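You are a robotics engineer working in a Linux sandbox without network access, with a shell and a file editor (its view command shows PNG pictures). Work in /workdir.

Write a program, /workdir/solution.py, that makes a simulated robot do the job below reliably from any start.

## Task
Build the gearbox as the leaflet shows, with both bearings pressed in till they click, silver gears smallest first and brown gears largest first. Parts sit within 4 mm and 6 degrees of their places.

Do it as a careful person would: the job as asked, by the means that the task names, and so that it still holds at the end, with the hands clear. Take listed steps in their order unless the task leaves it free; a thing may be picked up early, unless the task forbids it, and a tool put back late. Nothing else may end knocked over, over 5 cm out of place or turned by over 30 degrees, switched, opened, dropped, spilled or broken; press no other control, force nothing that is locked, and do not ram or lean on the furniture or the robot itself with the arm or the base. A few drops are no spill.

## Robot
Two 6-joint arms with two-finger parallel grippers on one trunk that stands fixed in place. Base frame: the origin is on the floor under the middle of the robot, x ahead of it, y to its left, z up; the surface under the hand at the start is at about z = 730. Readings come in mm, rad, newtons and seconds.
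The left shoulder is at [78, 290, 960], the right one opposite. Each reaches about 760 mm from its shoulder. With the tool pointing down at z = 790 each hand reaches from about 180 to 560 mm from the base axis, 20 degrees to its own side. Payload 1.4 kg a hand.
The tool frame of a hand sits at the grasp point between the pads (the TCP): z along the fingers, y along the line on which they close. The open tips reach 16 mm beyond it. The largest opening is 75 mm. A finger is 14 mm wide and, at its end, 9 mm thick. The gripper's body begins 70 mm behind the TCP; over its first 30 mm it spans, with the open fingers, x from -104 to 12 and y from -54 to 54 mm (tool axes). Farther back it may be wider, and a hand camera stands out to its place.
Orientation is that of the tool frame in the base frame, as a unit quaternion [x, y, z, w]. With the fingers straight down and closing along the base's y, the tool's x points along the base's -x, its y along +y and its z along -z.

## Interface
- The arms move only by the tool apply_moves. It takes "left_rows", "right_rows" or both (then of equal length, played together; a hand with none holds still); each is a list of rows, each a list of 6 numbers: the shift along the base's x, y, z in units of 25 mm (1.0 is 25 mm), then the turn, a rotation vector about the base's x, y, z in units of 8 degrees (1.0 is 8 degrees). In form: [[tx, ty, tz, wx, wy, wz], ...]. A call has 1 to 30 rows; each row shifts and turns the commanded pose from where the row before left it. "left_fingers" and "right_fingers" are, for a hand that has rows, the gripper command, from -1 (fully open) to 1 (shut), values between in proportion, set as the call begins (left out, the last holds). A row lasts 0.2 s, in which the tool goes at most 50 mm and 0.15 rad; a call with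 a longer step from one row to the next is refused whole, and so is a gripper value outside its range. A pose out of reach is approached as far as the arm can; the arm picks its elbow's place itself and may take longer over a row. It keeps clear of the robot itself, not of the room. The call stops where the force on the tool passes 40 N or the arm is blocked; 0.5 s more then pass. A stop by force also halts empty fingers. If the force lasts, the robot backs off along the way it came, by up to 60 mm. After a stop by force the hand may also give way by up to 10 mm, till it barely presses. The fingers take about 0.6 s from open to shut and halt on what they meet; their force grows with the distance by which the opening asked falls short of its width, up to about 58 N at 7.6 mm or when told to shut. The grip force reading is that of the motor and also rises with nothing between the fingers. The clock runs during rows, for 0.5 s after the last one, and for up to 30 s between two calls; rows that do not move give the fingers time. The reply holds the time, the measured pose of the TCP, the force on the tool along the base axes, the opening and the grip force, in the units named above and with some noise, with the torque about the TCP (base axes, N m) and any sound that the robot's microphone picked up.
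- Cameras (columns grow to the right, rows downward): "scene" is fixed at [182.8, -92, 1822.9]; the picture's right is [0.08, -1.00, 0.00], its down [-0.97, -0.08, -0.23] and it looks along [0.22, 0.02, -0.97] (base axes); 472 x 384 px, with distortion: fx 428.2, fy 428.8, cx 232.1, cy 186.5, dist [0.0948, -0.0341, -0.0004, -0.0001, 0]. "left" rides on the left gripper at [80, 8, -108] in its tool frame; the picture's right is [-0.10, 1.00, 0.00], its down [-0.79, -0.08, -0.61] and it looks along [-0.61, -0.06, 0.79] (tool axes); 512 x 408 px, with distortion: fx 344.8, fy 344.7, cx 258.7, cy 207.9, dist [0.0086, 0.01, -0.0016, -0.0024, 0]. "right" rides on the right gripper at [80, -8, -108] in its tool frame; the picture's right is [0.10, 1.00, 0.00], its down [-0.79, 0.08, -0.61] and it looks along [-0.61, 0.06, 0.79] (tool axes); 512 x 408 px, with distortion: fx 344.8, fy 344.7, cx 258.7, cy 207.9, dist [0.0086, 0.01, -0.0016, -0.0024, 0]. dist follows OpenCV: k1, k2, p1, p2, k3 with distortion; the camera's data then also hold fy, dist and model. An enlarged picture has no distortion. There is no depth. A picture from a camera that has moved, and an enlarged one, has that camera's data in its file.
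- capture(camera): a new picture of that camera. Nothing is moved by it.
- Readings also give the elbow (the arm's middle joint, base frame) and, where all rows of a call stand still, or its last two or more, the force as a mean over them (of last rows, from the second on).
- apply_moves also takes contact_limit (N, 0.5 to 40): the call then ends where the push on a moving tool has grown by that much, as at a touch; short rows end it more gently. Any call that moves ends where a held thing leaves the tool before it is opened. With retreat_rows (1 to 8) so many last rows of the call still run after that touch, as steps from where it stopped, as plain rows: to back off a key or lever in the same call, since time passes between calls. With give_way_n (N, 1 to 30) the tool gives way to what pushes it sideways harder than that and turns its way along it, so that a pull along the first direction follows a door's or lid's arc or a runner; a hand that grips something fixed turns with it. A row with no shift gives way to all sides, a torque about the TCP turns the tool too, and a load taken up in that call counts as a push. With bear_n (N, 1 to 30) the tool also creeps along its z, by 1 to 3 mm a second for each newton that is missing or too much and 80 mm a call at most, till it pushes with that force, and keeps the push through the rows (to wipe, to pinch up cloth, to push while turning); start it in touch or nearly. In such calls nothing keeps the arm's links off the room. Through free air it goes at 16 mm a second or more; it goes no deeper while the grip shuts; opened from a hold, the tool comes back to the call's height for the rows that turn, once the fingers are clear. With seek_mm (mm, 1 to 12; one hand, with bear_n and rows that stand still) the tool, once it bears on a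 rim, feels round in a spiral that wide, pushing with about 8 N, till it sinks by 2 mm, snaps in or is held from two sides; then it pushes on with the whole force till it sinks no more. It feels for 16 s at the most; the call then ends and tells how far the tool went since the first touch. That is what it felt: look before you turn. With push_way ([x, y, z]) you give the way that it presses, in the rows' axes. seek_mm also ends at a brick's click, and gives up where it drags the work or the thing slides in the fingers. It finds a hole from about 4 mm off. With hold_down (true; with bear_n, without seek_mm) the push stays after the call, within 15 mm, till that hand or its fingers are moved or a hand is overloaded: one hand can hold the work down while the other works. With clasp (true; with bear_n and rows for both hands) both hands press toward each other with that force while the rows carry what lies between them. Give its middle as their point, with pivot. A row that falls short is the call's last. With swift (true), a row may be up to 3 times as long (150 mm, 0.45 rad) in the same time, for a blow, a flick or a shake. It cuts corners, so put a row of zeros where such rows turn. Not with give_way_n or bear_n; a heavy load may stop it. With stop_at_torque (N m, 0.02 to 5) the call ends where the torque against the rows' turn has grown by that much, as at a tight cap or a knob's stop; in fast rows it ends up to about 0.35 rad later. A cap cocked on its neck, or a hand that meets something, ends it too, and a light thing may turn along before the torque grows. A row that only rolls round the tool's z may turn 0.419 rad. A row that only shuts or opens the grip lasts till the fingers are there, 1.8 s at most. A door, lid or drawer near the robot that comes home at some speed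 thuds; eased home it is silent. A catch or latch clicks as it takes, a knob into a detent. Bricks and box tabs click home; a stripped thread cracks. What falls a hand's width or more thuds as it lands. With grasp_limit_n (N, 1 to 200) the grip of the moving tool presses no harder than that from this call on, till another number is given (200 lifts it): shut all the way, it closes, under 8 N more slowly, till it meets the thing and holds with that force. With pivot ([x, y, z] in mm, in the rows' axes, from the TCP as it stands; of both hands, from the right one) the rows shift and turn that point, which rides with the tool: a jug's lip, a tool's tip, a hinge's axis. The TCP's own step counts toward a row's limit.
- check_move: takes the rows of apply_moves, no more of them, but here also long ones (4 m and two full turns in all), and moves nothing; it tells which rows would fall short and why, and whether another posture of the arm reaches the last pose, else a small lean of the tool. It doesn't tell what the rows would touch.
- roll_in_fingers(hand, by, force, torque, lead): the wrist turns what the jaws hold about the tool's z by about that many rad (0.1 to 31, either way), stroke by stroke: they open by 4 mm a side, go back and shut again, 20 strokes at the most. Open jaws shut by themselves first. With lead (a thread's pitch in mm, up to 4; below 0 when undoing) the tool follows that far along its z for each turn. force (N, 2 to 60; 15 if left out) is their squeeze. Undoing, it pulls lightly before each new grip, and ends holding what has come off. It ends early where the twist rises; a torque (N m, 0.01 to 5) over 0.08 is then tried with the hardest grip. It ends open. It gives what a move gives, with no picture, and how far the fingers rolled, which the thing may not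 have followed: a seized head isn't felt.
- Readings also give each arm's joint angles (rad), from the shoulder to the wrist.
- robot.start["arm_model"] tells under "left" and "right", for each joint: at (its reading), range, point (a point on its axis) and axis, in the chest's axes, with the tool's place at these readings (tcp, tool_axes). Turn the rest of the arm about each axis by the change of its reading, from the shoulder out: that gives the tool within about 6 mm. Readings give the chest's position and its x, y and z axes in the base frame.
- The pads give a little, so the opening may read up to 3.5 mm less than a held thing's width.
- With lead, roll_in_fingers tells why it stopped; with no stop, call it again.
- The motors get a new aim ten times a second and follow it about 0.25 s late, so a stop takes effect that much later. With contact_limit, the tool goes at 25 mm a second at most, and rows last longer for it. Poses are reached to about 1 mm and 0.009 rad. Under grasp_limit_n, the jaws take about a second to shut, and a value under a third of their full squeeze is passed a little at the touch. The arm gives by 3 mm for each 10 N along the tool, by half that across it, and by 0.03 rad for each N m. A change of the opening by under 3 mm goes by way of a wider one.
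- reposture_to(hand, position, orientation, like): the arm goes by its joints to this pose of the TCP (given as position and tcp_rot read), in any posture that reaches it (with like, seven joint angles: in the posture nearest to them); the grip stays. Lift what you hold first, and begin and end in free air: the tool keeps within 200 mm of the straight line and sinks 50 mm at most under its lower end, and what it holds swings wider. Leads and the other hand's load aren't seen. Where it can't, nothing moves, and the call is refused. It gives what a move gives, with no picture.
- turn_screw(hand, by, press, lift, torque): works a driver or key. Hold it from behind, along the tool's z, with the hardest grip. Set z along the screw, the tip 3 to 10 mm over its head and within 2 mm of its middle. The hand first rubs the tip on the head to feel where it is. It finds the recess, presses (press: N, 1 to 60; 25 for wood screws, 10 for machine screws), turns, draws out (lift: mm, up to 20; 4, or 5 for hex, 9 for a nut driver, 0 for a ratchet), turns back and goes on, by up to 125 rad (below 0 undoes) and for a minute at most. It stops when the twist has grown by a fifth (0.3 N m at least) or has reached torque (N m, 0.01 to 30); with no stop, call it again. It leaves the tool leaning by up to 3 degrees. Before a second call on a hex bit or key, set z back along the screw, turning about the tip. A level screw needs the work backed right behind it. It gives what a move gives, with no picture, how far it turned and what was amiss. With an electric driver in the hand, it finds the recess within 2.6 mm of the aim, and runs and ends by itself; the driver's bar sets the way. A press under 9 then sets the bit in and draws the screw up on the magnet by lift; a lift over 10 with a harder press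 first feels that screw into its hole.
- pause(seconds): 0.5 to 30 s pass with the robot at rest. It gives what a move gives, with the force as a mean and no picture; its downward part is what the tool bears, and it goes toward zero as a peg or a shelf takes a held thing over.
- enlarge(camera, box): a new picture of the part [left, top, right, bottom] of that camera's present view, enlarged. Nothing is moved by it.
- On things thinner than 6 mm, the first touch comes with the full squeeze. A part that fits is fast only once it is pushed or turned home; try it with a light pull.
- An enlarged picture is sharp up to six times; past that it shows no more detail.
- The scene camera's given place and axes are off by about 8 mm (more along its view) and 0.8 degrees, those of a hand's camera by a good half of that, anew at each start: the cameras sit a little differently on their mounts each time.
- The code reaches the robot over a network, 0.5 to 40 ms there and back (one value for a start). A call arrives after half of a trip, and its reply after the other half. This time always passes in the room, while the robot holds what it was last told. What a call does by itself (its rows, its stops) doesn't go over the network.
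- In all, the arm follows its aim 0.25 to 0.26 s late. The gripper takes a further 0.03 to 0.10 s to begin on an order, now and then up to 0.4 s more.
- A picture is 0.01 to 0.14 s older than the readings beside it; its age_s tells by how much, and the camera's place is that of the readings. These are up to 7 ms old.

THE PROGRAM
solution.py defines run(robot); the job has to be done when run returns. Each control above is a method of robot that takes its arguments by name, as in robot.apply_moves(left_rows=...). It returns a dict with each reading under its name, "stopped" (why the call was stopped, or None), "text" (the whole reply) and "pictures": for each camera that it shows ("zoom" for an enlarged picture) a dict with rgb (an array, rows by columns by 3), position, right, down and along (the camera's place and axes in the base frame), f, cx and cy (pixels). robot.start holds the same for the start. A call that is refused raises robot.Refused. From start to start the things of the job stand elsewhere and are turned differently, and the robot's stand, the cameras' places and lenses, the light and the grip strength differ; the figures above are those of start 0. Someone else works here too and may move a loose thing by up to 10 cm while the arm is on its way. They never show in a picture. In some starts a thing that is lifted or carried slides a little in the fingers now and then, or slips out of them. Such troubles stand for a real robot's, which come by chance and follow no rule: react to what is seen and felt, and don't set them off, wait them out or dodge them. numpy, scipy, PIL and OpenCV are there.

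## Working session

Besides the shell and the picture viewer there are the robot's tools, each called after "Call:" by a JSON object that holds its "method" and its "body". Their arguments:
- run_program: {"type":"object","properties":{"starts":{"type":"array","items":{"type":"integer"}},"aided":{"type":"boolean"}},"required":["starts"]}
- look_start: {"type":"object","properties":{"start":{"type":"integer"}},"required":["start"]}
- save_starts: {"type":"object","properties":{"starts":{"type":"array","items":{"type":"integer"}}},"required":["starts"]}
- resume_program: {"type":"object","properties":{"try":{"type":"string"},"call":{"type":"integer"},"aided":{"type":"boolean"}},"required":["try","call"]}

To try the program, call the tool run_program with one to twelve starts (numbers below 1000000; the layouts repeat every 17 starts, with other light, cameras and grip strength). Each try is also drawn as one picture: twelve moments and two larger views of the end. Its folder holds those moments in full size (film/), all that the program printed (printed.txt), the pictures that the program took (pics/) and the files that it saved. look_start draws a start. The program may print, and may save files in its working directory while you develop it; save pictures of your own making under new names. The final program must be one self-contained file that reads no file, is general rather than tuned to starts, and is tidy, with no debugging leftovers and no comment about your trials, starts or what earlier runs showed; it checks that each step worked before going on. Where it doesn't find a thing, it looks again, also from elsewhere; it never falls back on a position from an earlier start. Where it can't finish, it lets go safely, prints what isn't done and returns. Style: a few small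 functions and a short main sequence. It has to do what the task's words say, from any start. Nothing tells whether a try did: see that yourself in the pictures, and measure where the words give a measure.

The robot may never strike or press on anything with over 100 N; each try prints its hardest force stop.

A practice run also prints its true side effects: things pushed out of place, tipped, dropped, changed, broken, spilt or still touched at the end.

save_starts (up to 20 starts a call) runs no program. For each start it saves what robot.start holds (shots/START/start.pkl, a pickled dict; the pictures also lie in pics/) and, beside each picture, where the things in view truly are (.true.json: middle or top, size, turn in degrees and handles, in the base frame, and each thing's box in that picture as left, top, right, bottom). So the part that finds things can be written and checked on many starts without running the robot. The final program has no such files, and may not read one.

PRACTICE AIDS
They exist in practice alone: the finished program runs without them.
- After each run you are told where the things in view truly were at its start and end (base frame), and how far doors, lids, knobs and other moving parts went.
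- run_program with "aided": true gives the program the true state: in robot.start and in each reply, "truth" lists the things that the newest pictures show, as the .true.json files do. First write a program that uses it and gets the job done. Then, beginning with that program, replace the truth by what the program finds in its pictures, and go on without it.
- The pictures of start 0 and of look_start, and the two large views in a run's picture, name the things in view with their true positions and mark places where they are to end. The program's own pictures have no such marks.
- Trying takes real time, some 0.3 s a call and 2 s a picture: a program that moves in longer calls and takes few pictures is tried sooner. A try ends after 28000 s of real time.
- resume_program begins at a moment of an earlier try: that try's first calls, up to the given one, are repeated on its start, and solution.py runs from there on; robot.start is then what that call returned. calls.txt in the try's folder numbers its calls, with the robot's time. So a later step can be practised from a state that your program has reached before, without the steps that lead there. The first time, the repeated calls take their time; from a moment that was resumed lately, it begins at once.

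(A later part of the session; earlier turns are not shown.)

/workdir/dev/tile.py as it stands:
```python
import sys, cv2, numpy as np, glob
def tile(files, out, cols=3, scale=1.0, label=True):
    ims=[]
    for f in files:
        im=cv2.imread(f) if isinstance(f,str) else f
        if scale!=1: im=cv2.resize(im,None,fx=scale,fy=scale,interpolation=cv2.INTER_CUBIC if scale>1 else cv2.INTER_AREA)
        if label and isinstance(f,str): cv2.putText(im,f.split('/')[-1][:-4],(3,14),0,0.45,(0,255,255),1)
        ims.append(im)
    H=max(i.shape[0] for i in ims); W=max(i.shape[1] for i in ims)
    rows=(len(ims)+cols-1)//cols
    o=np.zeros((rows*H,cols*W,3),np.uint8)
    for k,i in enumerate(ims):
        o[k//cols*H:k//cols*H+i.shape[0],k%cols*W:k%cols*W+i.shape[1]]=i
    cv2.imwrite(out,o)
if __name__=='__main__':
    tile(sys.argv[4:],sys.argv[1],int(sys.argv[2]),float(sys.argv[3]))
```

```bash
cd /workdir; awk '$1>120 && $1<165' runs/024_start5/log.txt | sed -e 's/  */ /g' | cut -c1-220 | head -50
```

```text
 121.0 r rows 7 [149.4 -3.8 -0.6 0.5 0.4 4.7] -> [ 385.9 -348. 939.2] F [-2.7 1.4 -0.6] w 75.1 s0.00 
 121.0 see#36 large silver gear 0.82 c1.0 [ 518.7 -313.1 738.1] d [ 0.8 0.2 -0.9] tilt 0.3
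 124.3 r rows 6 [114.6 4.3 -9.8 -0.7 -9.7 2.1] -> [ 499.4 -343.5 929.3] F [-3.3 0.1 -0.7] w 75.1 s0.00 
 127.5 r rows 7 [ 4.4 152.6 0.6 -0.1 -0.7 19.5] -> [ 506.9 -191.5 930.1] F [-5.9 -2.8 -1.4] w 75.1 s0.23 
 130.2 r rows 5 [-115.5 4.8 10.3 -3.2 10.2 5.3] -> [ 390.5 -187.8 938.5] F [ 1.1 0.4 -0.3] w 75.1 s0.00 
 130.2 map small bearing [234 185 733] 0.98; large bearing [236 11 735] 1.00; silver shaft [459 41 745] 0.73; brown shaft [ 322 -187 777] 0.79; large brown gear [505 76 737] 0.75; small silver gear [258 260 738] 0.90; me
 130.2 plan brown shaft cost 3.1 right slant 25 off 3 pitch 25 head 65 at [ 322.4 -186.8 777. ]
 130.2 plan small brown gear cost 12.3 right slant 10 off 2 pitch 10 head 17 at [499.7 -67.9 737. ]
 130.2 plan bridge cost 28.7 right slant 0 off 50 pitch 15 head -87 at [ 242.7 -182.4 734.6]
 130.2 plan bridge cost 29.2 right slant 20 off 47 pitch 21 head 91 at [ 242.7 -182.4 734.6]
 130.2 == pick small bearing calls 93
 130.2 plan small bearing cost 15.0 right slant -15 off 3 pitch 15 head -34 at [233.7 184.6 732.9]
 136.9 r rows 16 [-170.6 326.1 -79.2 13.2 -7.5 49.9] -> [221.1 112.9 875.2] F [-0.9 -4.5 -0.2] w 75.1 s0.00 
 138.7 r rows 1 [ -1.9 25.3 -15.1 2.9 -1.4 1.2] -> [221.3 114.7 876. ] F [-1.3 -4.5 0.4] w 75.1 s0.00 
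 138.7 PRINT Trying again: the right arm did not get where it was sent.
 138.7 == pick small bearing calls 98
 138.7 plan small bearing cost 15.8 right slant -15 off 3 pitch 15 head -34 at [233.7 184.6 732.9]
 142.6 r rows 1 [ -1.9 25. -15.1 2.9 -1.4 1.2] -> [221.4 114.9 876. ] F [-1.3 -3.1 -1.2] w 75.1 s0.00 
 144.3 r rows 1 [ -2. 24.9 -15.1 2.9 -1.4 1.2] -> [221.4 115. 876. ] F [-0.6 -2.9 0. ] w 75.1 s0.00 
 144.3 PRINT Trying again: the right arm did not get where it was sent.
 144.3 == pick small bearing calls 103
 144.3 plan small bearing cost 15.8 right slant -15 off 3 pitch 15 head -34 at [233.7 184.6 732.9]
 148.7 r rows 1 [ -2. 24.8 -15. 2.9 -1.4 1.2] -> [221.4 115.1 875.9] F [-0.7 -2.1 -0.8] w 75.1 s0.00 
 150.4 r rows 1 [ -1.3 25.8 -14.5 2.8 -1.4 1.2] -> [220.7 114.1 875.4] F [-1.1 -1.6 -1. ] w 75.1 s0.00 
 150.4 PRINT Trying again: the right arm did not get where it was sent.
 150.4 == pick small bearing calls 108
 150.4 plan small bearing cost 15.8 right slant -15 off 3 pitch 15 head -34 at [233.7 184.6 732.9]
 154.2 r rows 1 [ -1.4 25.8 -14.4 2.8 -1.4 1.2] -> [220.7 114. 875.3] F [-0.5 -1. -0.1] w 75.1 s0.00 
 155.9 r rows 1 [ -1.4 25.7 -14.3 2.8 -1.4 1.2] -> [220.7 114.1 875.2] F [-0.4 -0.9 1. ] w 75.1 s0.00 
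 155.9 PRINT Trying again: the right arm did not get where it was sent.
 155.9 == pick small bearing calls 113
 155.9 plan small bearing cost 15.8 right slant -15 off 3 pitch 15 head -34 at [233.7 184.6 732.9]
 160.6 r rows 1 [ -1.4 25.7 -14.2 2.8 -1.4 1.2] -> [220.7 114.1 875.1] F [ 0. -1.5 0.6] w 75.1 s0.00 
 162.3 r rows 1 [ -1.4 25.7 -14.2 2.8 -1.4 1.2] -> [220.4 117. 874.6] F [-0.9 -3.3 -0.1] w 75.1 s0.00 
 162.3 PRINT Trying again: the right arm did not get where it was sent.
 162.3 == pick small bearing calls 118
 162.3 plan small bearing cost 15.8 right slant -15 off 3 pitch 15 head -34 at [233.7 184.6 732.9]
```

```bash
cd /workdir; awk '$1>205 && $1<375' runs/024_start5/log.txt | sed -e "s/{'contact_limit': \([0-9]*\)}/L\1/" -e 's/  */ /g' | cut -c1-200 | grep -v "rows [0-9]* \[[^]]*\] ->" | head -130
```

```text
 205.7 PRINT Trying again: the right arm did not get where it was sent.
 205.7 == pick small bearing calls 153
 205.7 plan small bearing cost 15.8 right slant -15 off 3 pitch 15 head -34 at [233.7 184.6 732.9]
 213.3 PRINT Trying again: the right arm did not get where it was sent.
 213.3 == pick small bearing calls 158
 213.3 plan small bearing cost 15.8 right slant -15 off 3 pitch 15 head -34 at [233.7 184.6 732.9]
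 220.1 see#40 small bearing 0.92 c1.0 [238.4 186.3 735.3] d [4.7 1.7 2.3] tilt 1.6
 220.1 plan small bearing cost 16.2 right slant -10 off 2 pitch 10 head -34 at [238.4 186.2 735.3]
 231.6 r rows 3 [0. 0. 0. 0. 0. 0.] {'right_fingers': -0.1200000000000001} -> [243. 160.5 859. ] F [-2.7 -3.9 -1.2] w 41.8 s0.47 
 236.7 r rows 22 [ -3.9 25.3 -79.6 -0.1 1.3 -1. ] L14 -> [239.2 184.9 779.2] F [-0.5 -0.7 1.7] w 41.8 s0.66 
 236.7 see#42 small bearing 0.96 c1.0 [237.1 182.9 736.6] d [-1.3 -3.3 1.4] tilt 1.9
 241.1 r rows 7 [ -1.9 -0. -15.2 1.2 0.3 0.6] L14 -> [236.7 184.6 763.3] F [-1.8 -3.7 1.2] w 41.8 s0.57 
 241.1 see#43 small bearing 0.91 c1.0 [237.9 185.1 736.7] d [0.6 2.2 0.1] tilt 3.4
 241.1 steer off 0.99
 243.2 r rows 3 [ 0.7 0.7 -10.2 -0. -0. 0. ] L14 -> [235.8 183.2 752. ] F [1. 1.6 0.7] w 41.8 s0.61 
 243.2 see#44 small bearing 0.89 c1.0 [235.9 184.3 738. ] d [-2. -0.6 1.3] tilt 1.8
 246.2 r rows 1 [-0.2 0.8 1.5 -0. -0. 0. ] L14 -> [235.4 184.3 752.6] F [-1.7 -3.2 0. ] w 41.8 s0.61 
 246.2 see#45 small bearing 0.85 c1.0 [236.1 184.3 737.2] d [ 0.1 0.1 -0.8] tilt 1.6
 250.8 r rows 5 [0. 0. 0. 0. 0. 0.] {'right_fingers': 1} -> [237.5 187.7 755.4] F [-2.1 -3.6 -0.5] w 26.3 s0.56 
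 255.7 == deliver right small bearing calls 182
 255.7 see#46 small bearing 0.86 c1.0 [234.8 164.5 844.8] d [ 0.8 -0.1 -1.8] tilt 2.4
 255.7 hold small bearing [-2.7 0.2 16.9] slant -10.4 side -0.0 w 26.3
 255.7 == place right small bearing calls 183
 263.1 see#47 housing 0.81 c1.0 [336.4 -76.5 750.8] d [-1.1 0.1 0.8] tilt 0.3
 263.1 err [ 6.3 -12. 88.8] tilt 0.7
 269.7 r rows 20 [ -6.4 11.7 -75.8 0.7 -0.3 0.1] L14 -> [337.3 -55.4 790.3] F [-0.7 -0.4 0. ] w 26.3 s0.00 
 269.7 see#48 small bearing 0.85 c1.0 [337.8 -54.9 775.5] d [-0.5 0.4 1.5] tilt 1.7
 269.7 hold small bearing [-1.7 0.1 15.5] slant -10.4 side -0.0 w 26.3
 269.7 see#49 housing 0.83 c1.0 [336.8 -75.5 749.3] d [-0.7 1.1 -0.7] tilt 0.1
 269.7 err [ 1. -0.9 16.2] tilt 0.4
 271.8 r rows 6 [-0.9 0.8 -7.2 0.1 0.4 -4. ] L14 -> [335.8 -55.6 785.2] F [-0.4 -0.1 1.5] w 26.3 s0.09 
 271.8 see#50 housing 0.83 c1.0 [337.5 -77.7 750.2] d [-0. -1.1 0.2] tilt 0.1
 271.8 err [-0.6 -0.2 9.4] tilt 0.4
 271.8 steer off 0.62
 273.8 r rows 4 [ 0. 0. -17. 0. 0. 0.] L15 -> [335.5 -52.2 776.9] F [ 3.6 -0.6 3.6] w 26.3 s0.09 STOP the force on the tool changed by
 290.9 r rows 10 [0. 0. 0. 0. 0. 0.] {'bear_n': 15, 'push_way': [0, 0, -1], 'seek_mm': 6} -> [331.6 -48.2 775.8] F [-0.2 -3.7 9. ] w 26.3 s0.10 the right tool went since the first touch: [-3.3, 4.5, 1
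 290.9 see#51 housing 0.80 c1.0 [334.6 -75.3 749.3] d [-2.9 1.4 -0.7] tilt 0.1
 290.9 err [-3.1 5.4 2.2] tilt 1.7
 294.4 r rows 3 [0. 0. 0. 0. 0. 0.] {'right_fingers': 0.040000000000000036} -> [334.5 -48.2 779.9] F [-2. -1.1 0.3] w 36.3 s0.12 
 298.3 == make_fast small bearing calls 198
 298.3 == inspect small bearing calls 198
 298.3 see#52 housing 0.81 c1.0 [337. -76.9 749.2] d [-0.5 -0.3 -0.8] tilt 0.1
 298.3 see#53 small bearing 0.90 c1.0 [334.1 -49.2 764.1] d [-0.3 0.5 1.9] tilt 6.5
 298.3 MISFIT small bearing False [-3.3 5.4 4.1] 0.0
 298.3 == press right small bearing calls 200
 304.1 r rows 3 [0. 0. 0. 0. 0. 0.] {'right_fingers': 0.5146666666666666} -> [343.5 -57.3 862.1] F [-2.3 -1.1 -0.7] w 18.2 s0.01 
 309.0 r rows 18 [ -5.7 2. -68.1 -0.5 0.4 1. ] L14 -> [335.7 -57. 792.9] F [-0.8 -0.3 1.3] w 18.2 s0.00 
 309.0 see#54 housing 0.78 c1.0 [338. -76.7 749. ] d [ 0.4 -0.1 -1. ] tilt 0.0
 311.2 r rows 7 [ 1.7 2.7 -0.4 0.4 -0.2 -0.2] L14 -> [338. -55.5 794.1] F [0.5 0.4 1.1] w 18.2 s0.00 
 311.2 see#55 housing 0.79 c1.0 [337.8 -76.8 751.6] d [ 0.3 -0.1 1.6] tilt 0.1
 311.2 steer off 0.86
 313.2 r rows 6 [ 0. 0. -24. -0. 0. -0.] L12 -> [334.5 -54.5 781.7] F [-0.4 -1. 2.7] w 18.1 s0.00 STOP the force on the tool changed by
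 315.7 r rows 10 [0. 0. 0. 0. 0. 0.] {'bear_n': 20, 'push_way': [0, 0, -1]} -> [333.9 -53.6 779.6] F [ 1.6 -6.3 22.1] w 17.7 s0.00 
 319.7 == inspect small bearing calls 212
 319.7 see#56 housing 0.81 c1.0 [337.6 -76.2 751.3] d [0.1 0.4 1.3] tilt 0.0
 319.7 see#57 small bearing 0.89 c1.0 [333.6 -48. 762.6] d [-0.6 1.7 -1.4] tilt 3.0
 319.7 MISFIT small bearing False [-3.7 7. 2.6] 0.0
 319.7 == press right small bearing calls 214
 324.9 r rows 3 [0. 0. 0. 0. 0. 0.] {'right_fingers': 0.5146666666666666} -> [338.3 -54.8 859.1] F [ 2.2 1. -1.3] w 18.1 s0.00 
 329.0 r rows 17 [ -0.5 -0.6 -65. -0.2 0.2 -0.3] L14 -> [338. -57.4 796.1] F [-0.6 0.4 1.3] w 18.1 s0.01 
 329.0 see#58 housing 0.79 c1.0 [338.2 -77.1 751. ] d [ 0.6 -0.4 1. ] tilt 0.1
 331.3 r rows 7 [-0.9 4.2 -2.9 0.4 -0.1 0.3] L14 -> [337.3 -52.2 792.4] F [-0.1 0. 0.9] w 18.1 s0.02 
 331.3 see#59 housing 0.78 c1.0 [336.6 -76.6 749.2] d [-1. 0. -0.8] tilt 0.1
 331.3 steer off 0.21
 333.4 r rows 6 [ 0. 0. -24. -0. 0. -0.] L12 -> [335.6 -54.4 781.9] F [ 1.8 -0.2 2.8] w 18.1 s0.01 STOP the force on the tool changed by
 335.9 r rows 10 [0. 0. 0. 0. 0. 0.] {'bear_n': 30, 'push_way': [0, 0, -1]} -> [331.9 -55.4 776.1] F [ 2. -8.9 29.7] w 17.7 s0.00 
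 339.9 == inspect small bearing calls 226
 339.9 see#60 housing 0.80 c1.0 [337.1 -77.5 751.7] d [-0.4 -0.9 1.7] tilt 0.2
 339.9 see#61 small bearing 0.84 c1.0 [333.2 -46.8 761.2] d [-0.6 1.3 -1.5] tilt 2.1
 339.9 MISFIT small bearing False [-4.2 8.2 1.2] 0.0
 339.9 == pick small bearing calls 228
 339.9 plan small bearing cost 1.3 right slant -5 off 1 pitch 5 head -51 at [333.3 -46.9 761.2]
 347.1 see#62 housing 0.80 c1.0 [336.5 -76.3 751. ] d [-1. 0.4 1. ] tilt 0.1
 347.1 see#63 small bearing 0.92 c1.0 [332.2 -46.5 763.4] d [-1.1 0.4 2.2] tilt 1.1
 347.1 plan small bearing cost 2.1 left slant 0 off 0 pitch 0 head -83 at [332.3 -46.5 763.4]
 367.9 l rows 3 [0. 0. 0. 0. 0. 0.] {'left_fingers': -0.1200000000000001} -> [331.7 -46.7 857.1] F [-1.1 1.1 0.7] w 42.0 s0.00 
 372.1 l rows 14 [ 0.6 0.2 -49.7 0.3 -0.8 1. ] L14 -> [331.4 -46. 803.6] F [-1.1 3. 1.2] w 42.0 s0.00 
 372.1 see#65 small bearing 0.88 c1.0 [330.2 -44.3 763.7] d [-2.2 2.2 0.4] tilt 1.4
 374.0 l rows 6 [ -0.7 2.2 -12.4 -0.4 -0.2 -0.2] L14 -> [332.2 -44.2 791.2] F [0.2 0.8 1.1] w 42.0 s0.00 
 374.0 see#66 small bearing 0.82 c1.0 [330.6 -44.2 764.5] d [0.5 0.2 0.7] tilt 1.8
```

```bash
cd /workdir; sed -n 1,3p runs/024_start5/calls.txt | cut -c1-300; grep -n "" runs/024_start5/calls.txt | sed -n 94,102p | cut -c1-420; grep "seek_mm" runs/024_start*/log.txt | sed -e 's/.*start\([0-9]*\).log.txt:/\1 /' -e 's/rows 10.*seek_mm.://' -e 's/  */ /g' -e 's/the \(left\|right\) tool went since the first touch//' -e 's/-> \[[^]]*\]//' | cut -c1-260 | awk '!($1==5 && $2>1100)'
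```

```text
1 3.8 s apply_moves
2 7.3 s apply_moves
3 8.4 s pause
94:94 136.9 s apply_moves
95:95 137.9 s pause
96:96 138.7 s apply_moves
97:97 139.7 s pause
98:98 141.2 s pause
99:99 142.6 s apply_moves
100:100 143.6 s pause
101:101 144.3 s apply_moves
102:102 145.4 s pause
0 200.4 l 6}  F [ 0.5 1.9 13.3] w 26.1 s0.01 : [-1.0, -0.8, 0.1]
0 292.0 l 6}  F [-4.8 4. 8.3] w 38.7 s0.00 : [0.9, -0.1, 0.7]
0 720.2 r 6}  F [-0.6 -4.9 9.3] w 35.7 s0.00 : [-1.7, 1.0, 0.4]
10 202.7 l 6}  F [4.1 1.6 7.5] w 26.3 s0.00 : [-0.8, -1.2, 0.6]
10 301.9 r 6}  F [ 2.2 3.3 11.6] w 38.5 s0.00 : [-0.4, -1.0, 0.2]
10 585.2 r 6}  F [-1.9 -7.2 12. ] w 19.4 s0.00 : [-1.7, 1.7, 0.6]
10 766.3 l 6}  F [-0.1 2.1 3.6] w 29.0 s0.00 STOP it sank and bears again, or is h : [-0.8, 0.3, -2.4]
10 795.5 l 9}  F [-1.6 4.3 7.1] w 29.0 s0.00 : [-0.4, -0.2, -0.9]
10 829.4 l 9}  F [ 3.8 -0.8 8.4] w 29.0 s0.00 : [-1.2, -1.2, -3.0]
10 928.9 l 6}  F [-2.2 3.4 10. ] w 29.5 s0.00 : [-0.4, 0.0, -4.1]
10 963.3 l 9}  F [ 3.7 -0.5 11.2] w 29.5 s0.00 : [-1.6, 0.6, -3.9]
10 992.5 l 9}  F [-3.7 2.9 8.7] w 29.5 s0.00 : [-0.5, -0.7, -1.9]
10 1092.3 l 6}  F [ 1.6 -3.6 4.7] w 29.3 s0.00 STOP it sank and bears again, or is h : [0.0, -0.1, -15.8] heard: pop
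10 1436.0 r 6}  F [ 2. -6.5 6.6] w 16.9 s0.00 : [-1.1, 0.5, -2.0]
13 199.8 l 6}  F [-2.2 2.5 7.5] w 26.4 s0.27 : [0.4, -0.1, -0.2]
13 302.6 l 6}  F [-5. 0.9 6.1] w 39.0 s0.00 : [-0.3, 0.7, -0.1]
13 559.6 r 6}  F [-4.5 -2.7 2. ] w 29.0 s0.00 STOP it sank and bears again, or is h : [-0.4, -1.7, -5.8] heard: pop
5 290.9 r 6}  F [-0.2 -3.7 9. ] w 26.3 s0.10 : [-3.3, 4.5, 1.0]
5 416.5 l 6}  F [ 3.2 -2.4 11.8] w 26.5 s0.16 : [-0.9, -1.0, 0.5]
5 610.1 r 6}  F [2.2 6.4 6.4] w 38.5 s0.00 : [-0.4, -0.5, -0.2]
5 1008.3 l 6}  F [-6.1 6.7 7.8] w 52.1 s0.00 : [-0.8, 0.3, -3.1] heard: pop
5 1037.8 l 9}  F [-1.5 1. 6.1] w 52.1 s0.00 STOP it sank and bears again, or is h : [-0.9, 0.6, -6.5] heard: pop
5 1068.0 l 9}  F [-4.7 8.3 8.5] w 52.1 s0.00 : [0.5, -0.8, -2.5] heard: pop
```

```bash
cd /workdir; cat > dev/tl.sh <<'E'
#!/bin/bash
# tl.sh RUN from to [all]: the log between two times
f=$(ls -d /workdir/runs/$1* | tail -1)/log.txt
awk -v a=$2 -v b=$3 -v all=$4 '$1>=a && $1<=b && (all || !(/ rows /&&!/\{/&&!/STOP/))' $f | sed -e "s/{'contact_limit': \([0-9]*\)}/L\1/" -e "s/'push_way': \[0, 0, -1\]//" -e 's/\[0. 0. 0. 0. 0. 0.\]//' -e "s/the [a-z]* tool went since the first touch/went/" -e "s/{'[a-z]*_fingers': \(-*[0-9]*\.*[0-9]\{0,2\}\)[0-9]*}/fingers \1/" -e 's/  */ /g' -e 's/\[ /[/g' -e 's/the force on the tool changed by/force/' | cut -c1-200
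E
chmod +x dev/tl.sh; dev/tl.sh 024_start5 880 1075
```

```text
 881.6 l rows 3 fingers 0.34 -> [338.2 -57.2 796.5] F [-2.3 3. 0.2] w 24.5 s0.00 
 885.0 == make_fast silver shaft calls 501
 885.0 == inspect silver shaft calls 501
 885.0 see#140 housing 0.75 c1.0 [339.5 -75.7 750.3] d [2. 0.9 0.3] tilt 0.2
 885.0 see#141 silver shaft 0.58 c1.0 [337.9 -54.1 783.5] d [0.7 0.7 1.4] tilt 0.6
 885.0 MISFIT silver shaft True [0.4 0.9 1.5] 0.6
 885.0 == pick brown shaft calls 503
 885.0 plan brown shaft cost 3.6 left slant 20 off 3 pitch 20 head -95 at [322.4 -186.8 777. ]
 891.3 see#142 housing 0.67 c1.0 [338.7 -78.5 749.7] d [1.2 -1.9 -0.3] tilt 0.3
 891.3 see#143 brown shaft 0.79 c1.0 [323.6 -188.5 777.1] d [1.1 -1.6 0. ] tilt 0.0
 891.3 plan brown shaft cost 3.4 left slant 25 off 3 pitch 25 head -113 at [323.6 -188.5 777.1]
 900.6 l rows 3 fingers 0.08 -> [326.8 -183.7 861.1] F [-3.5 4.3 -1.2] w 34.4 s0.43 
 902.1 l rows 5 [-2.4 -2.8 -9.3 -0.4 -1.3 -1. ] L14 -> [322.1 -181.2 846.9] F [2.8 -4.9 -0.4] w 34.4 s0.31 
 902.1 see#145 brown shaft 0.58 c0.6 [323.3 -191.3 778.3] d [-0.3 -2.8 1.3] tilt 0.3
 905.1 l rows 7 [2.1 -9. -9.3 -1.1 -1.7 0.2] L14 -> [324.3 -191.6 839.1] F [-0.6 -0.7 0.8] w 34.4 s0.26 
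 905.1 see#146 brown shaft 0.57 c0.7 [323.5 -191.6 777. ] d [0.2 -0.3 -1.3] tilt 0.5
 907.0 l rows 6 [-0.3 2.6 -2.8 0.2 0.5 0.5] L14 -> [325.8 -187.2 833.6] F [1.9 -2.6 -0.1] w 34.4 s0.22 
 907.0 see#147 brown shaft 0.57 c0.6 [322.6 -192.8 778. ] d [-0.9 -1.2 1. ] tilt 0.4
 907.0 steer off 2.23
 910.3 l rows 9 [-1.1 -1.9 -39.8 -0. -0. -0. ] L14 -> [323.8 -190.6 795.7] F [0.8 0.2 1.4] w 34.4 s0.03 
 910.3 see#148 brown shaft 0.45 c0.3 [322.1 -190.4 776.9] d [-0.4 2.3 -1.1] tilt 0.3
 911.1 l rows 1 [-0.5 -0.8 -2.6 0. -0. 0. ] L14 -> [322.9 -190.4 793.9] F [-2.2 4.4 -0.1] w 34.4 s0.03 
 911.1 see#149 brown shaft 0.44 c0.2 [321.7 -190.8 776.6] d [-0.9 2. -1.4] tilt 0.4
 913.1 l rows 5 fingers 1 -> [322.8 -190.4 793.8] F [-1.4 3.5 2.4] w 19.7 s0.02 
 917.5 == deliver left brown shaft calls 525
 917.5 see#150 brown shaft 0.79 c1.0 [310.8 -171.4 875.2] d [0.4 0.9 -1.6] tilt 0.6
 917.5 hold brown shaft [4.3 0. 11.8] slant 25.3 side 0.2 w 19.7
 917.5 == place left brown shaft calls 526
 921.2 see#151 housing 0.75 c1.0 [340.6 -77.5 751.1] d [3.1 -0.9 1.1] tilt 0.2
 921.2 err [9. 22.9 98.3] tilt 0.5
 927.6 l rows 19 [-9.2 -22.5 -70.3 -0.4 -0.2 -1.1] L14 -> [338.1 -98.4 830. ] F [-2.1 2.7 -1.3] w 19.7 s0.00 
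 927.6 see#152 brown shaft 0.77 c1.0 [337.3 -100.2 814. ] d [-0. -0.2 -0.2] tilt 1.2
 927.6 hold brown shaft [4.2 0.1 12. ] slant 25.4 side 0.1 w 19.7
 927.6 see#153 housing 0.71 c1.0 [333.3 -77.6 748.5] d [-4.2 -0.9 -1.5] tilt 0.6
 927.6 err [4.3 -1.9 33.3] tilt 0.8
 930.5 l rows 6 [-3.7 1.7 -9.3 0.2 0.8 3.2] L14 -> [338.8 -97.6 823.3] F [-2. 2.9 -1. ] w 19.7 s0.00 
 930.5 see#154 housing 0.71 c1.0 [339.1 -76.6 749.7] d [1.6 -0. -0.3] tilt 0.6
 930.5 err [-0.8 -0.8 25.3] tilt 0.7
 933.2 l rows 6 [0.8 0.1 -1.2 0.7 -0. -0.5] L14 -> [337.1 -96.8 823.5] F [-1.5 0.9 -0.4] w 19.7 s0.00 
 933.2 see#155 housing 0.70 c1.0 [337. -76.8 749.8] d [-0.5 -0.2 -0.2] tilt 0.1
 933.2 err [-0.8 1.4 25. ] tilt 0.5
 935.3 l rows 6 [0.3 -1.3 -1. -0. -0.5 -0.4] L14 -> [337.4 -96.4 822. ] F [-0.6 0.2 -0.3] w 19.7 s0.00 
 935.3 see#156 housing 0.71 c1.0 [336.6 -77.2 750.3] d [-0.9 -0.6 0.3] tilt 0.2
 935.3 err [0.5 0.4 23.7] tilt 0.1
 935.3 steer off 0.59
 938.0 l rows 8 [0. 0. -32. 0. 0. 0.] L15 -> [339. -96.7 797.8] F [1. -1.7 6. ] w 19.4 s0.00 STOP force
 938.0 see#157 housing 0.68 c1.0 [337.3 -76.7 750.2] d [-0.2 -0. 0.2] tilt 0.3
 938.0 err [-0.1 -0.1 -0.1] tilt 0.2
 938.0 see#158 housing 0.68 c1.0 [337.5 -76.6 750. ] d [0. -0. 0.] tilt 0.0
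 938.0 err [-0.1 -0.1 -0.1] tilt 0.2
 939.9 l rows 3 fingers 0.24 -> [338.6 -96.5 797.8] F [-2.1 2.4 0.8] w 28.6 s0.00 
 943.2 == make_fast brown shaft calls 545
 943.2 == inspect brown shaft calls 545
 943.2 see#159 housing 0.73 c1.0 [339.7 -76.5 752.4] d [2.2 0.1 2.4] tilt 0.2
 943.2 see#160 brown shaft 0.68 c1.0 [337.4 -98.4 781.6] d [-0.1 -0.3 -0.3] tilt 0.7
 943.2 MISFIT brown shaft True [-0.1 -0.2 -0.4] 0.7
 943.2 == pick large brown gear calls 547
 943.2 plan large brown gear cost 2.1 left slant 0 off 0 pitch 1 head -109 at [507.1 71.4 747.4]
 950.0 see#161 large brown gear 0.87 c1.0 [507.6 74.7 739.6] d [0.5 3.3 -7.9] tilt 0.3
 950.0 plan large brown gear cost 8.0 left slant 5 off 1 pitch 5 head -29 at [507.6 74.7 739.6]
 957.3 l rows 3 fingers -0.79 -> [502.4 79.8 857.1] F [-3.6 1.2 -0.9] w 67.4 s0.41 
 962.4 l rows 19 [4.8 -5. -70.9 -0.6 0.2 -1.2] L14 -> [501.7 76.8 783.5] F [3. -0.8 -0.8] w 67.4 s0.12 
 962.4 see#163 large brown gear 0.71 c1.0 [506.9 69.8 739.3] d [-0.7 -4.9 -0.3] tilt 0.2
 964.5 l rows 6 [4. -6.6 -13.3 -0.4 -0.6 0.6] L14 -> [509.2 67.9 773.2] F [-1.1 0.9 1.7] w 67.4 s0.24 
 964.5 see#164 large brown gear 0.66 c1.0 [506.2 71.1 737.6] d [-0.7 1.3 -1.7] tilt 0.3
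 966.4 l rows 6 [-2.1 1.6 -3.9 0.2 0.3 0.3] L14 -> [506.8 70. 768.7] F [0.6 0.3 1.5] w 67.4 s0.17 
 966.4 see#165 large brown gear 0.67 c1.0 [506.7 71.7 737.8] d [0.4 0.6 0.2] tilt 0.2
 966.4 steer off 0.66
 968.0 l rows 4 [-0.6 -0.3 -16.4 0. -0. 0. ] L14 -> [506.5 70.8 752.9] F [-1.2 0.6 1.3] w 67.4 s0.12 
 968.0 see#166 large brown gear 0.69 c1.0 [506.3 70.7 737.5] d [-0.3 -1. -0.3] tilt 0.3
 969.9 l rows 5 fingers 1 -> [506.4 69.3 753. ] F [0.2 0.9 4. ] w 52.1 s0.13 
 974.7 == deliver left large brown gear calls 566
 974.7 see#167 large brown gear 0.60 c1.0 [487.6 79.2 847. ] d [0. 0. 0.] tilt 0.6
 974.7 hold large brown gear [0.8 -0. 16.6] slant 5.2 side 0.0 w 52.1
 974.7 == place left large brown gear calls 567
 980.5 see#168 housing 0.81 c1.0 [336. -76.9 750.9] d [-1.6 -0.3 0.9] tilt 0.1
 980.5 err [8.2 3.1 73.6] tilt 3.2
 983.5 l rows 6 [-9.4 -3. -9.5 -0.3 -3.1 -1.3] L14 -> [336.9 -96.3 855.6] F [0.9 -3.3 -1.5] w 52.1 s0.00 
 983.5 see#169 large brown gear 0.66 c1.0 [335.9 -96. 840.4] d [0.6 0.8 1.1] tilt 0.5
 983.5 hold large brown gear [1.6 0. 15.4] slant 5.2 side -0.0 w 52.1
 983.5 see#170 housing 0.87 c1.0 [339.7 -75.5 750. ] d [2.2 1.1 -0. ] tilt 0.1
 983.5 err [-3.7 0.5 66.6] tilt 0.9
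 986.6 l rows 6 [3.4 -0.5 -6.6 0.2 -0.9 0.8] L14 -> [338.7 -97.8 851. ] F [-1.6 2.8 -2.3] w 52.1 s0.00 
 986.6 see#171 housing 0.84 c1.0 [339.4 -76.3 750.2] d [1.9 0.3 0.2] tilt 0.2
 986.6 err [0.2 -0.6 63.4] tilt 0.5
 986.6 steer off 0.89
 990.8 l rows 16 [0. 0. -68. 0. -0. -0.] L15 -> [336.6 -97.5 797.7] F [-0.4 2.1 3.5] w 52.1 s0.00 STOP force
 990.8 see#172 housing 0.79 c1.0 [336.7 -76. 749.3] d [-0.8 0.6 -0.7] tilt 0.2
 990.8 err [0.3 0. 11.1] tilt 0.6
1008.3 l rows 10 {'bear_n': 15, , 'seek_mm': 6} -> [337.7 -97.6 793.4] F [-6.1 6.7 7.8] w 52.1 s0.00 went: [-0.8, 0.3, -3.1] heard: pop
1008.3 see#173 housing 0.80 c1.0 [338.8 -76.5 749. ] d [1.2 0.1 -1. ] tilt 0.1
1008.3 err [-1.2 -0.7 8. ] tilt 4.1
1012.1 see#174 large brown gear 0.63 c1.0 [343.5 -107.5 833.2] d [0.1 0.1 0.1] tilt 5.1
1012.1 hold large brown gear [1.7 0. 15.3] slant 5.2 side -0.0 w 52.1
1012.1 see#175 housing 0.84 c1.0 [336.1 -77.5 753. ] d [-1.4 -0.9 3. ] tilt 0.2
1012.1 err [7.6 -8.9 56.7] tilt 5.4
1014.7 l rows 8 [-7.9 7.1 3.4 5.3 -0.9 -0.9] L14 -> [339. -97.8 852.7] F [-2.4 3.8 -2.2] w 52.1 s0.00 
1014.7 see#176 housing 0.85 c1.0 [337.3 -76.8 748.2] d [-0.2 -0.2 -1.8] tilt 0.3
1014.7 err [2.7 0.2 67.7] tilt 0.5
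1017.3 l rows 5 [-2.6 -0.3 -7.7 0.4 0.3 0.1] L14 -> [335.4 -97.6 844.7] F [0.2 -0.1 -0.3] w 52.1 s0.00 
1017.3 see#177 housing 0.83 c1.0 [336.1 -77.3 749.6] d [-1.4 -0.7 -0.4] tilt 0.1
1017.3 err [-0.9 0.8 58.1] tilt 0.3
1020.2 l rows 7 [0.9 -0.7 1.9 -0.3 0. 0.5] L14 -> [337.4 -97.5 848.3] F [-1.5 2.6 -1.4] w 52.1 s0.00 
1020.2 see#178 housing 0.83 c1.0 [337.5 -76.1 750.6] d [-0. 0.5 0.6] tilt 0.0
1020.2 err [0.3 0.2 60.6] tilt 0.2
1020.2 steer off 0.36
1024.2 l rows 16 [0. 0. -68. -0. 0. -0.] L15 -> [339.4 -98.7 798.6] F [-3.2 4.3 0.2] w 52.1 s0.00 STOP force
1024.2 see#179 housing 0.79 c1.0 [338.7 -75.5 749. ] d [1.2 1.1 -1. ] tilt 0.2
1024.2 err [0.3 0.1 12.1] tilt 0.2
1037.8 l rows 10 {'bear_n': 15, , 'seek_mm': 9} -> [336.3 -97.5 793.5] F [-1.5 1. 6.1] w 52.1 s0.00 STOP it sank and bears again, or is h went: [-0.9, 0.6, -6.5] heard: pop
1037.8 see#180 housing 0.77 c1.0 [337.6 -77.8 751. ] d [0.1 -1.1 1. ] tilt 0.3
1037.8 err [0.2 -1.4 5.6] tilt 6.5
1041.6 see#181 large brown gear 0.65 c1.0 [336.4 -96.8 832.3] d [-0. -0.1 -0.1] tilt 5.4
1041.6 hold large brown gear [1.5 0. 15.4] slant 5.2 side -0.0 w 52.1
1041.6 see#182 housing 0.83 c1.0 [337.7 -76.3 750.9] d [0.2 0.3 0.9] tilt 0.1
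1041.6 err [-1.2 0.5 57.9] tilt 5.9
1044.7 l rows 7 [1.7 -2.5 2.2 5.7 1.4 -1.4] L14 -> [335.2 -99.4 853.6] F [0. 0.8 -0.3] w 52.1 s0.00 
1044.7 see#183 housing 0.86 c1.0 [337. -75.3 749. ] d [-0.6 1.3 -1. ] tilt 0.2
1044.7 err [-0.3 -1.2 68.2] tilt 1.1
1046.8 l rows 6 [0.1 0.9 -8.2 0.9 -0.7 -0.3] L14 -> [337.5 -99.1 846.5] F [-0.3 0.5 -0.2] w 52.1 s0.00 
1046.8 see#184 housing 0.82 c1.0 [337.4 -78.4 750.2] d [-0.2 -1.8 0.2] tilt 0.2
1046.8 err [0.2 -0.1 59.2] tilt 0.2
1046.8 steer off 0.25
1050.7 l rows 16 [0. 0. -68. -0. 0. -0.] L15 -> [337.6 -97.3 798.6] F [-2.6 3.9 0.6] w 52.1 s0.00 STOP force heard: snap
1050.7 see#185 housing 0.78 c1.0 [335.9 -76.1 749.7] d [-1.6 0.6 -0.3] tilt 0.3
1050.7 err [0.1 -0.2 11.9] tilt 0.2
1068.0 l rows 10 {'bear_n': 15, , 'seek_mm': 9} -> [340.8 -98.2 794.6] F [-4.7 8.3 8.5] w 52.1 s0.00 went: [0.5, -0.8, -2.5] heard: pop
1068.0 see#186 housing 0.79 c1.0 [339.3 -76.8 748.6] d [1.8 -0.2 -1.4] tilt 0.2
1068.0 err [-0.1 -1.9 9.4] tilt 2.9
1071.8 PRINT Trying again: the large brown gear did not go in.
```

```bash
cd /workdir; grep -E "heard|== (place|press)" runs/024_start{0,13,10}/log.txt | sed -e 's/.*start\([0-9]*\).log.txt:/\1/' -e 's/rows.*heard/ heard/' -e 's/calls.*//' -e 's/  */ /g' | awk '{printf "%s | ", $0} END{print ""}' | cut -c1-3000; cat dev/lv.py | head -30; python3 dev/lv.py 024_start5 171r 172r 173r 180r 185r 186r c=3
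```

```text
0 159.7 == place left small bearing  | 0 205.8 == press left small bearing  | 0 221.2 l heard: snap | 0 258.0 == place left large bearing  | 0 297.4 == press left large bearing  | 0 314.8 l heard: snap | 0 348.1 == place left silver shaft  | 0 406.6 == place left brown shaft  | 0 460.8 == place left large brown gear  | 0 536.6 == place right small silver gear  | 0 595.6 == place left medium brown gear  | 0 672.8 == place right medium silver gear  | 0 702.8 r heard: pop | 0 727.0 r heard: snap | 0 757.4 == place right small brown gear  | 0 816.5 == place right large silver gear  | 0 883.1 == place right bridge  | 13 168.6 == place left small bearing  | 13 206.4 == press left small bearing  | 13 223.5 l heard: snap | 13 263.8 == place left large bearing  | 13 308.1 == press left large bearing  | 13 322.6 l heard: snap | 13 358.6 == place left silver shaft  | 13 413.2 == place left brown shaft  | 13 477.8 == place right large brown gear  | 13 499.9 r heard: pop | 13 534.5 == place right small silver gear  | 13 559.6 r heard: pop | 13 606.2 == place left medium brown gear  | 13 631.5 l heard: snap | 13 873.6 == place right medium silver gear  | 13 895.9 r heard: snap | 13 935.5 == place right small brown gear  | 13 996.6 == place left large silver gear  | 131060.5 == place right bridge  | 10 167.7 == place left small bearing  | 10 208.2 == press left small bearing  | 10 223.8 l heard: snap | 10 268.6 == place right large bearing  | 10 307.3 == press right large bearing  | 10 321.5 r heard: snap | 10 353.8 == place right silver shaft  | 10 546.1 == place right brown shaft  | 10 679.3 == place left large brown gear  | 10 732.8 == place left small silver gear  | 10 894.0 == place left small silver gear  | 101055.1 == place left small silver gear  | 101092.3 l heard: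 pop | 101172.5 == place right medium brown gear  | 101228.1 == place right medium silver gear  | 101246.3 r heard: snap | 101281.5 == place right small brown gear  | 101332.9 == place right large silver gear  | 101399.2 == place right bridge  | 
from lib import *
import os
run=sorted(glob.glob('/workdir/runs/'+sys.argv[1]+'*'))[-1]; P={p.name:p for p in leaflet_parts()+[Housing()]}; ims=[]
args=[a for a in sys.argv[2:] if '=' not in a]; opt=dict(a.split('=') for a in sys.argv[2:] if '=' in a); S=float(opt.get('z',1))
for n in args:
    raw=n.endswith('r'); n=n.rstrip('r')
    v=unpack(pickle.load(open(f'{run}/v/{n}.pkl','rb'))); im=draw(v,None,None,S); tag=n
    if os.path.exists(f'{run}/v/{n}.fit') and not raw:
        name,T,T0,sc,slack,sh=pickle.load(open(f'{run}/v/{n}.fit','rb')); draw(v,P[name],T,S,(0,255,0),im); tag+=f' {name} {sc:.2f}'
        v.shown=np.unpackbits(sh)[:v.shown.size].reshape(v.shown.shape); shade(v,im)
    cv2.putText(im,tag,(3,14),0,.5,(0,255,255),1); ims.append(im)
tile(ims,'/workdir/dev/t.png',int(opt.get('c',3)),float(opt.get('s',1)))
```

View /workdir/dev/t.png

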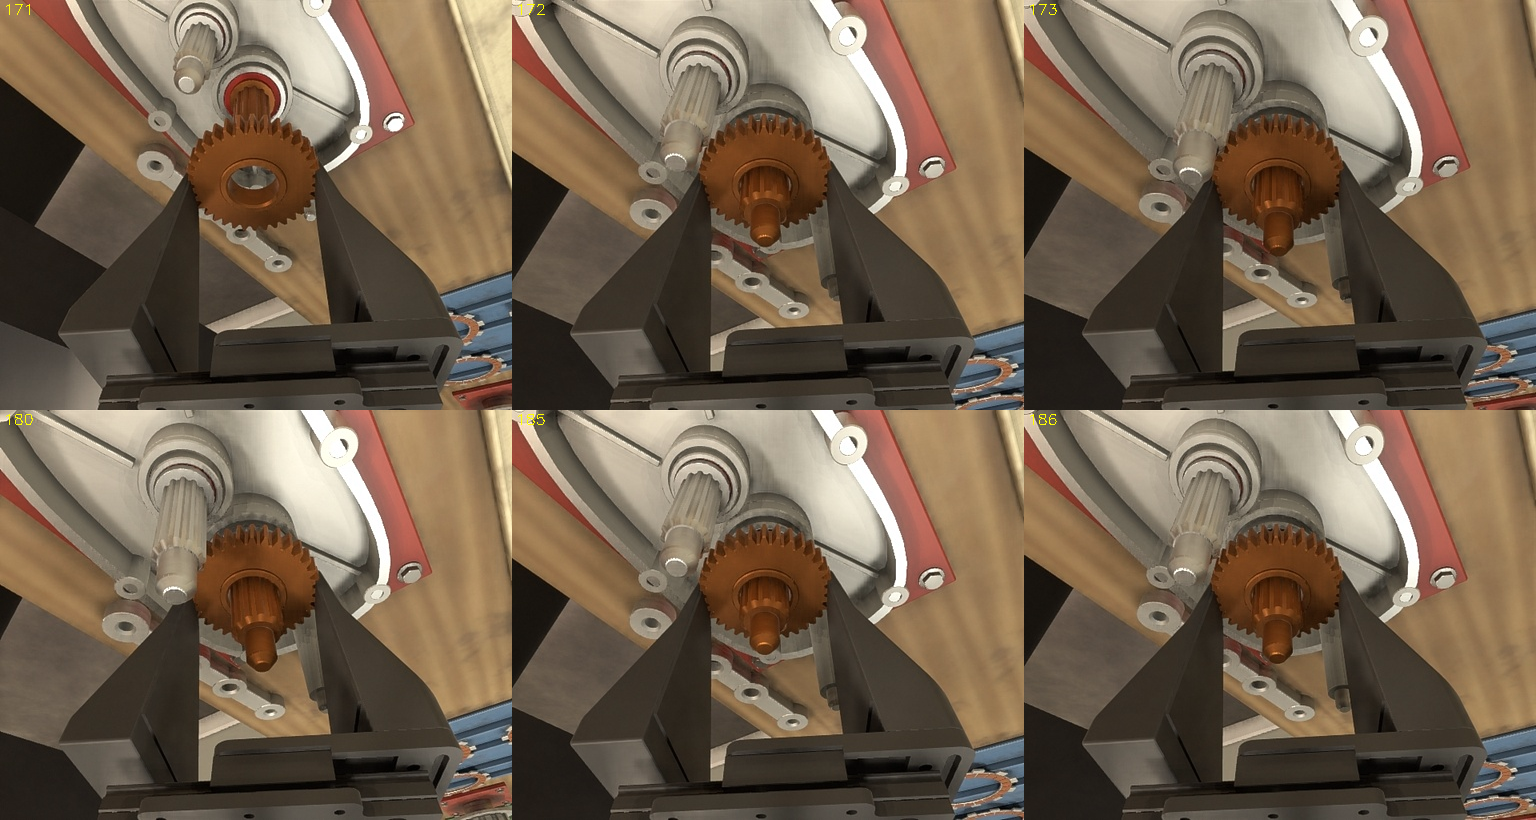

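```bash
cd /workdir; dev/tl.sh 024_start0 695 732 1 | grep -v "see#.*housing"; echo; dev/tl.sh 024_start13 494 507 1| grep -v "see#.*housing"; echo;  dev/tl.sh 024_start13 548 566 1| grep -v "see#.*housing"; echo; dev/tl.sh 024_start13 628 636 1| grep -v "see#.*housing"; echo; dev/tl.sh 024_start13 892 900 1| grep -v "see#.*housing"; cat dev/lib.py | head -40
```

```text
 697.0 r rows 7 [-1.2 1.7 0.7 -0.4 0.2 0.2] L14 -> [376.7 1.5 848.5] F [-1.1 0.6 0.1] w 35.7 s0.00 
 697.0 err [-1.6 0.5 48.7] tilt 0.3
 699.1 r rows 6 [1.5 -0.5 -1.7 0.2 -0.3 -0.3] L14 -> [377. 0.7 845.5] F [-1.8 -2.8 -0.4] w 35.7 s0.00 
 699.1 err [-0.8 0.9 44.6] tilt 0.1
 699.1 steer off 1.22
 702.8 r rows 13 [0. 0. -55. 0. 0. -0.] L15 -> [379.7 1.8 801.6] F [-2.7 -3.2 -1.1] w 35.7 s0.00 STOP force heard: pop
 702.8 err [0.6 -0.1 0.1] tilt 0.2
 720.2 r rows 10 {'bear_n': 15, , 'seek_mm': 6} -> [372.2 3.9 799.6] F [-0.6 -4.9 9.3] w 35.7 s0.00 went: [-1.7, 1.0, 0.4]
 720.2 err [-0.7 0.2 -0.1] tilt 2.5
 723.8 r rows 3 fingers -0.20 -> [376.3 -1. 803.3] F [3.7 3.3 -0.6] w 44.8 s0.00 
 727.0 r rows 9 [0. 0. 55.5 -0. -0. 0. ] -> [368.8 10.3 852. ] F [0.4 0.4 -1.4] w 44.8 s0.00 heard: snap
 727.7 r rows 1 [2.4 -2.6 8.2 -0. -0.4 -0.1] -> [368.3 10.5 858.1] F [0.4 0.8 -1.3] w 44.8 s0.00 
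 727.7 == make_fast medium silver gear calls 441
 727.7 == inspect medium silver gear calls 441
 727.7 see#177 medium silver gear 0.48 c1.0 [377.8 4.2 785.8] d [-0. -0. -0.6] tilt 0.2
 727.7 MISFIT medium silver gear True [-1. 0.4 -0.7] 0.0
 727.7 == pick small brown gear calls 443
 727.7 plan small brown gear cost 10.4 right slant 0 off 0 pitch 0 head 88 at [337.5 -264.9 735.9]

 495.5 r rows 7 [3.5 0. 0.2 0.2 -0.5 -0.6] L14 -> [419.1 -84.5 845.6] F [-0.2 -0.2 0. ] w 52.4 s0.00 
 495.5 err [0.1 0.3 60.1] tilt 0.4
 495.5 steer off 0.31
 499.9 r rows 16 [0. 0. -68. -0. 0. -0.] L15 -> [417.3 -85. 783.9] F [-3.1 -1.2 5.9] w 52.4 s0.00 STOP force heard: pop
 499.9 err [1.3 0.2 -0.8] tilt 0.8
 499.9 err [1.3 0.2 -0.8] tilt 0.8
 502.6 r rows 3 fingers -0.63 -> [414. -87.3 779.5] F [2. 0.1 -1.9] w 61.3 s0.00 
 505.7 r rows 13 [0. 0. 79.7 0. 0. -0. ] -> [419.3 -87. 857.5] F [0.7 0.9 -1.7] w 61.3 s0.00 
 506.4 r rows 1 [1. -1. 0.6 0. -0.1 0. ] -> [417.6 -87.4 858.5] F [0.6 0.1 -2. ] w 61.3 s0.00 
 506.4 == make_fast large brown gear calls 315
 506.4 == inspect large brown gear calls 315
 506.4 see#126 large brown gear 0.60 c1.0 [421. -78.3 773.3] d [-0.7 -0.6 0.6] tilt 0.1
 506.4 MISFIT large brown gear True [0.6 -0.4 -0.2] 0.0
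 506.4 == pick small silver gear calls 317
 506.4 plan small silver gear cost 14.6 right slant 5 off 1 pitch 5 head 18 at [310.8 1.1 735.3]

 548.2 r rows 16 [0. 0. -68. -0. 0. -0.] L15 -> [420.5 -32.4 792.7] F [-1.4 -1.5 2.3] w 29.0 s0.00 STOP force
 548.2 err [0.1 1. 5.1] tilt 1.2
 559.6 r rows 10 {'bear_n': 15, , 'seek_mm': 6} -> [422.9 -36.6 787.3] F [-4.5 -2.7 2. ] w 29.0 s0.00 STOP it sank and bears again, or is h went: [-0.4, -1.7, -5.8] heard: pop
 559.6 err [-0.1 -0.9 -0.6] tilt 0.6
 561.2 r rows 3 fingers -0.03 -> [421.8 -36.1 787.6] F [-3.9 -2.4 0.4] w 39.0 s0.00 
 565.0 r rows 12 [0. 0. 71.4 0. -0. -0. ] -> [422.2 -35.9 857.8] F [1.5 0.9 -1.5] w 39.0 s0.00 
 565.8 r rows 1 [-0. -0.7 2.1 0. -0.5 0. ] -> [420.7 -35.9 861.1] F [3.7 2.3 -0.8] w 39.0 s0.00 
 565.8 == make_fast small silver gear calls 352
 565.8 == inspect small silver gear calls 352
 565.8 see#141 small silver gear 0.64 c1.0 [420.3 -35.6 772.9] d [-0.1 0. -0. ] tilt 0.7
 565.8 MISFIT small silver gear True [-0.2 -0.9 -0.6] 0.0
 565.8 == pick medium brown gear calls 354
 565.8 plan medium brown gear cost 17.9 left slant 30 off 3 pitch 30 head 6 at [642.6 268.7 736. ]

 628.1 l rows 6 [-1.8 1.2 -2.3 0.1 0.2 -0.1] L14 -> [420.1 -73. 844.9] F [2.5 -1.9 -1.1] w 45.6 s0.00 
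 628.1 err [-0.5 0.6 45.7] tilt 0.2
 628.1 steer off 0.80
 631.5 l rows 13 [0. 0. -55. -0. -0. -0.] L15 -> [421.3 -73. 797.6] F [0.4 0.6 7.6] w 45.6 s0.00 heard: snap
 631.5 err [-0. 0. -0.4] tilt 0.7
 631.5 err [0. -0. -0.4] tilt 0.6
 634.0 l rows 3 fingers -0.46 -> [421. -71.3 794. ] F [1.8 -1.3 0.3] w 54.7 s0.00 

 892.6 r rows 6 [2.1 -1.2 -0.1 0.2 -1. -0.1] L14 -> [423.7 -50.2 844.9] F [-0.4 0.8 -0.3] w 36.0 s0.46 
 892.6 err [1.4 0.1 48.2] tilt 0.2
 892.6 steer off 1.42
 895.9 r rows 13 [0. 0. -55. -0. -0. 0.] L15 -> [421.5 -46.8 795.7] F [-1.8 -3.4 8. ] w 36.0 s0.50 heard: snap
 895.9 err [0.5 1.4 -0.1] tilt 1.5
 895.9 err [0.5 1.5 -0.2] tilt 1.5
 898.5 r rows 3 fingers -0.20 -> [426. -52.5 790.7] F [0.7 -0.1 1.2] w 46.0 s0.49 
import glob, json, pickle, sys, time
src=''.join(open(f).read() for f in sorted(glob.glob('/workdir/src/[a-y]_*.py')))
exec(compile(src,'/workdir/dev/all.py','exec')); open('/workdir/dev/all.py','w').write(src)
from tile import tile
np.set_printoptions(precision=2,suppress=True,linewidth=200)
cv2.setNumThreads(1)
def camT(p):
    T=np.eye(4); T[:3,:3]=Rotation.from_matrix(np.c_[p['right'],p['down'],p['along']]).as_matrix(); T[:3,3]=p['position']; return T
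def loadpic(f):
    p=json.load(open(f[:-4]+'.json')); p['rgb']=cv2.imread(f)[:,:,::-1].copy(); return p
def draw(view,thing,T,s=1,col=(0,255,0),im=None):
    if im is None: im=cv2.resize(view.rgb[:,:,::-1],None,fx=s,fy=s,interpolation=cv2.INTER_CUBIC)
    if thing is None: return im
    T=thing.facing(T,view.eye); c=view.cosines(thing,T[None]); E=np.vstack([e[thing.visible(g,c)[0]>0] for g,e in enumerate(thing.outline)])
    for u in (view.pixels(carry(T,E[:,:3]))+.5)*s-.5:
        if np.abs(u).max()<1e4: cv2.circle(im,(int(u[0]*16),int(u[1]*16)),12,col,-1,cv2.LINE_AA,4)
    return im
def short(n): return n.replace('red-sealed ','').replace('gear shaft','shaft').replace('shaft bridge','bridge')
def unpack(e,w=None):
    v=View(dict(rgb=cv2.imdecode(e['jpg'],1),f=e['f'],cx=e['cx'],cy=e['cy']),e['camera']); v.hide([carry(e['tool'],l) for l in hand_lumps(e['w'])[:4]]); return v
def shade(v,im):
    s=im.shape[1]/v.shown.shape[1]; c=cv2.findContours((v.shown>0).astype(np.uint8),cv2.RETR_LIST,cv2.CHAIN_APPROX_SIMPLE)[0]
    return cv2.drawContours(im,[(k*s).astype(int) for k in c],-1,(255,128,0),1)
def truth(layout):
    T={}
    for f in glob.glob(f'/workdir/shots/{layout%17}/pics/*.true.json'):
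        d=json.load(open(f)); d=d if isinstance(d,list) else d.get('things',d)
        for t in d: T[short(t['name'])]=t
    return T
```

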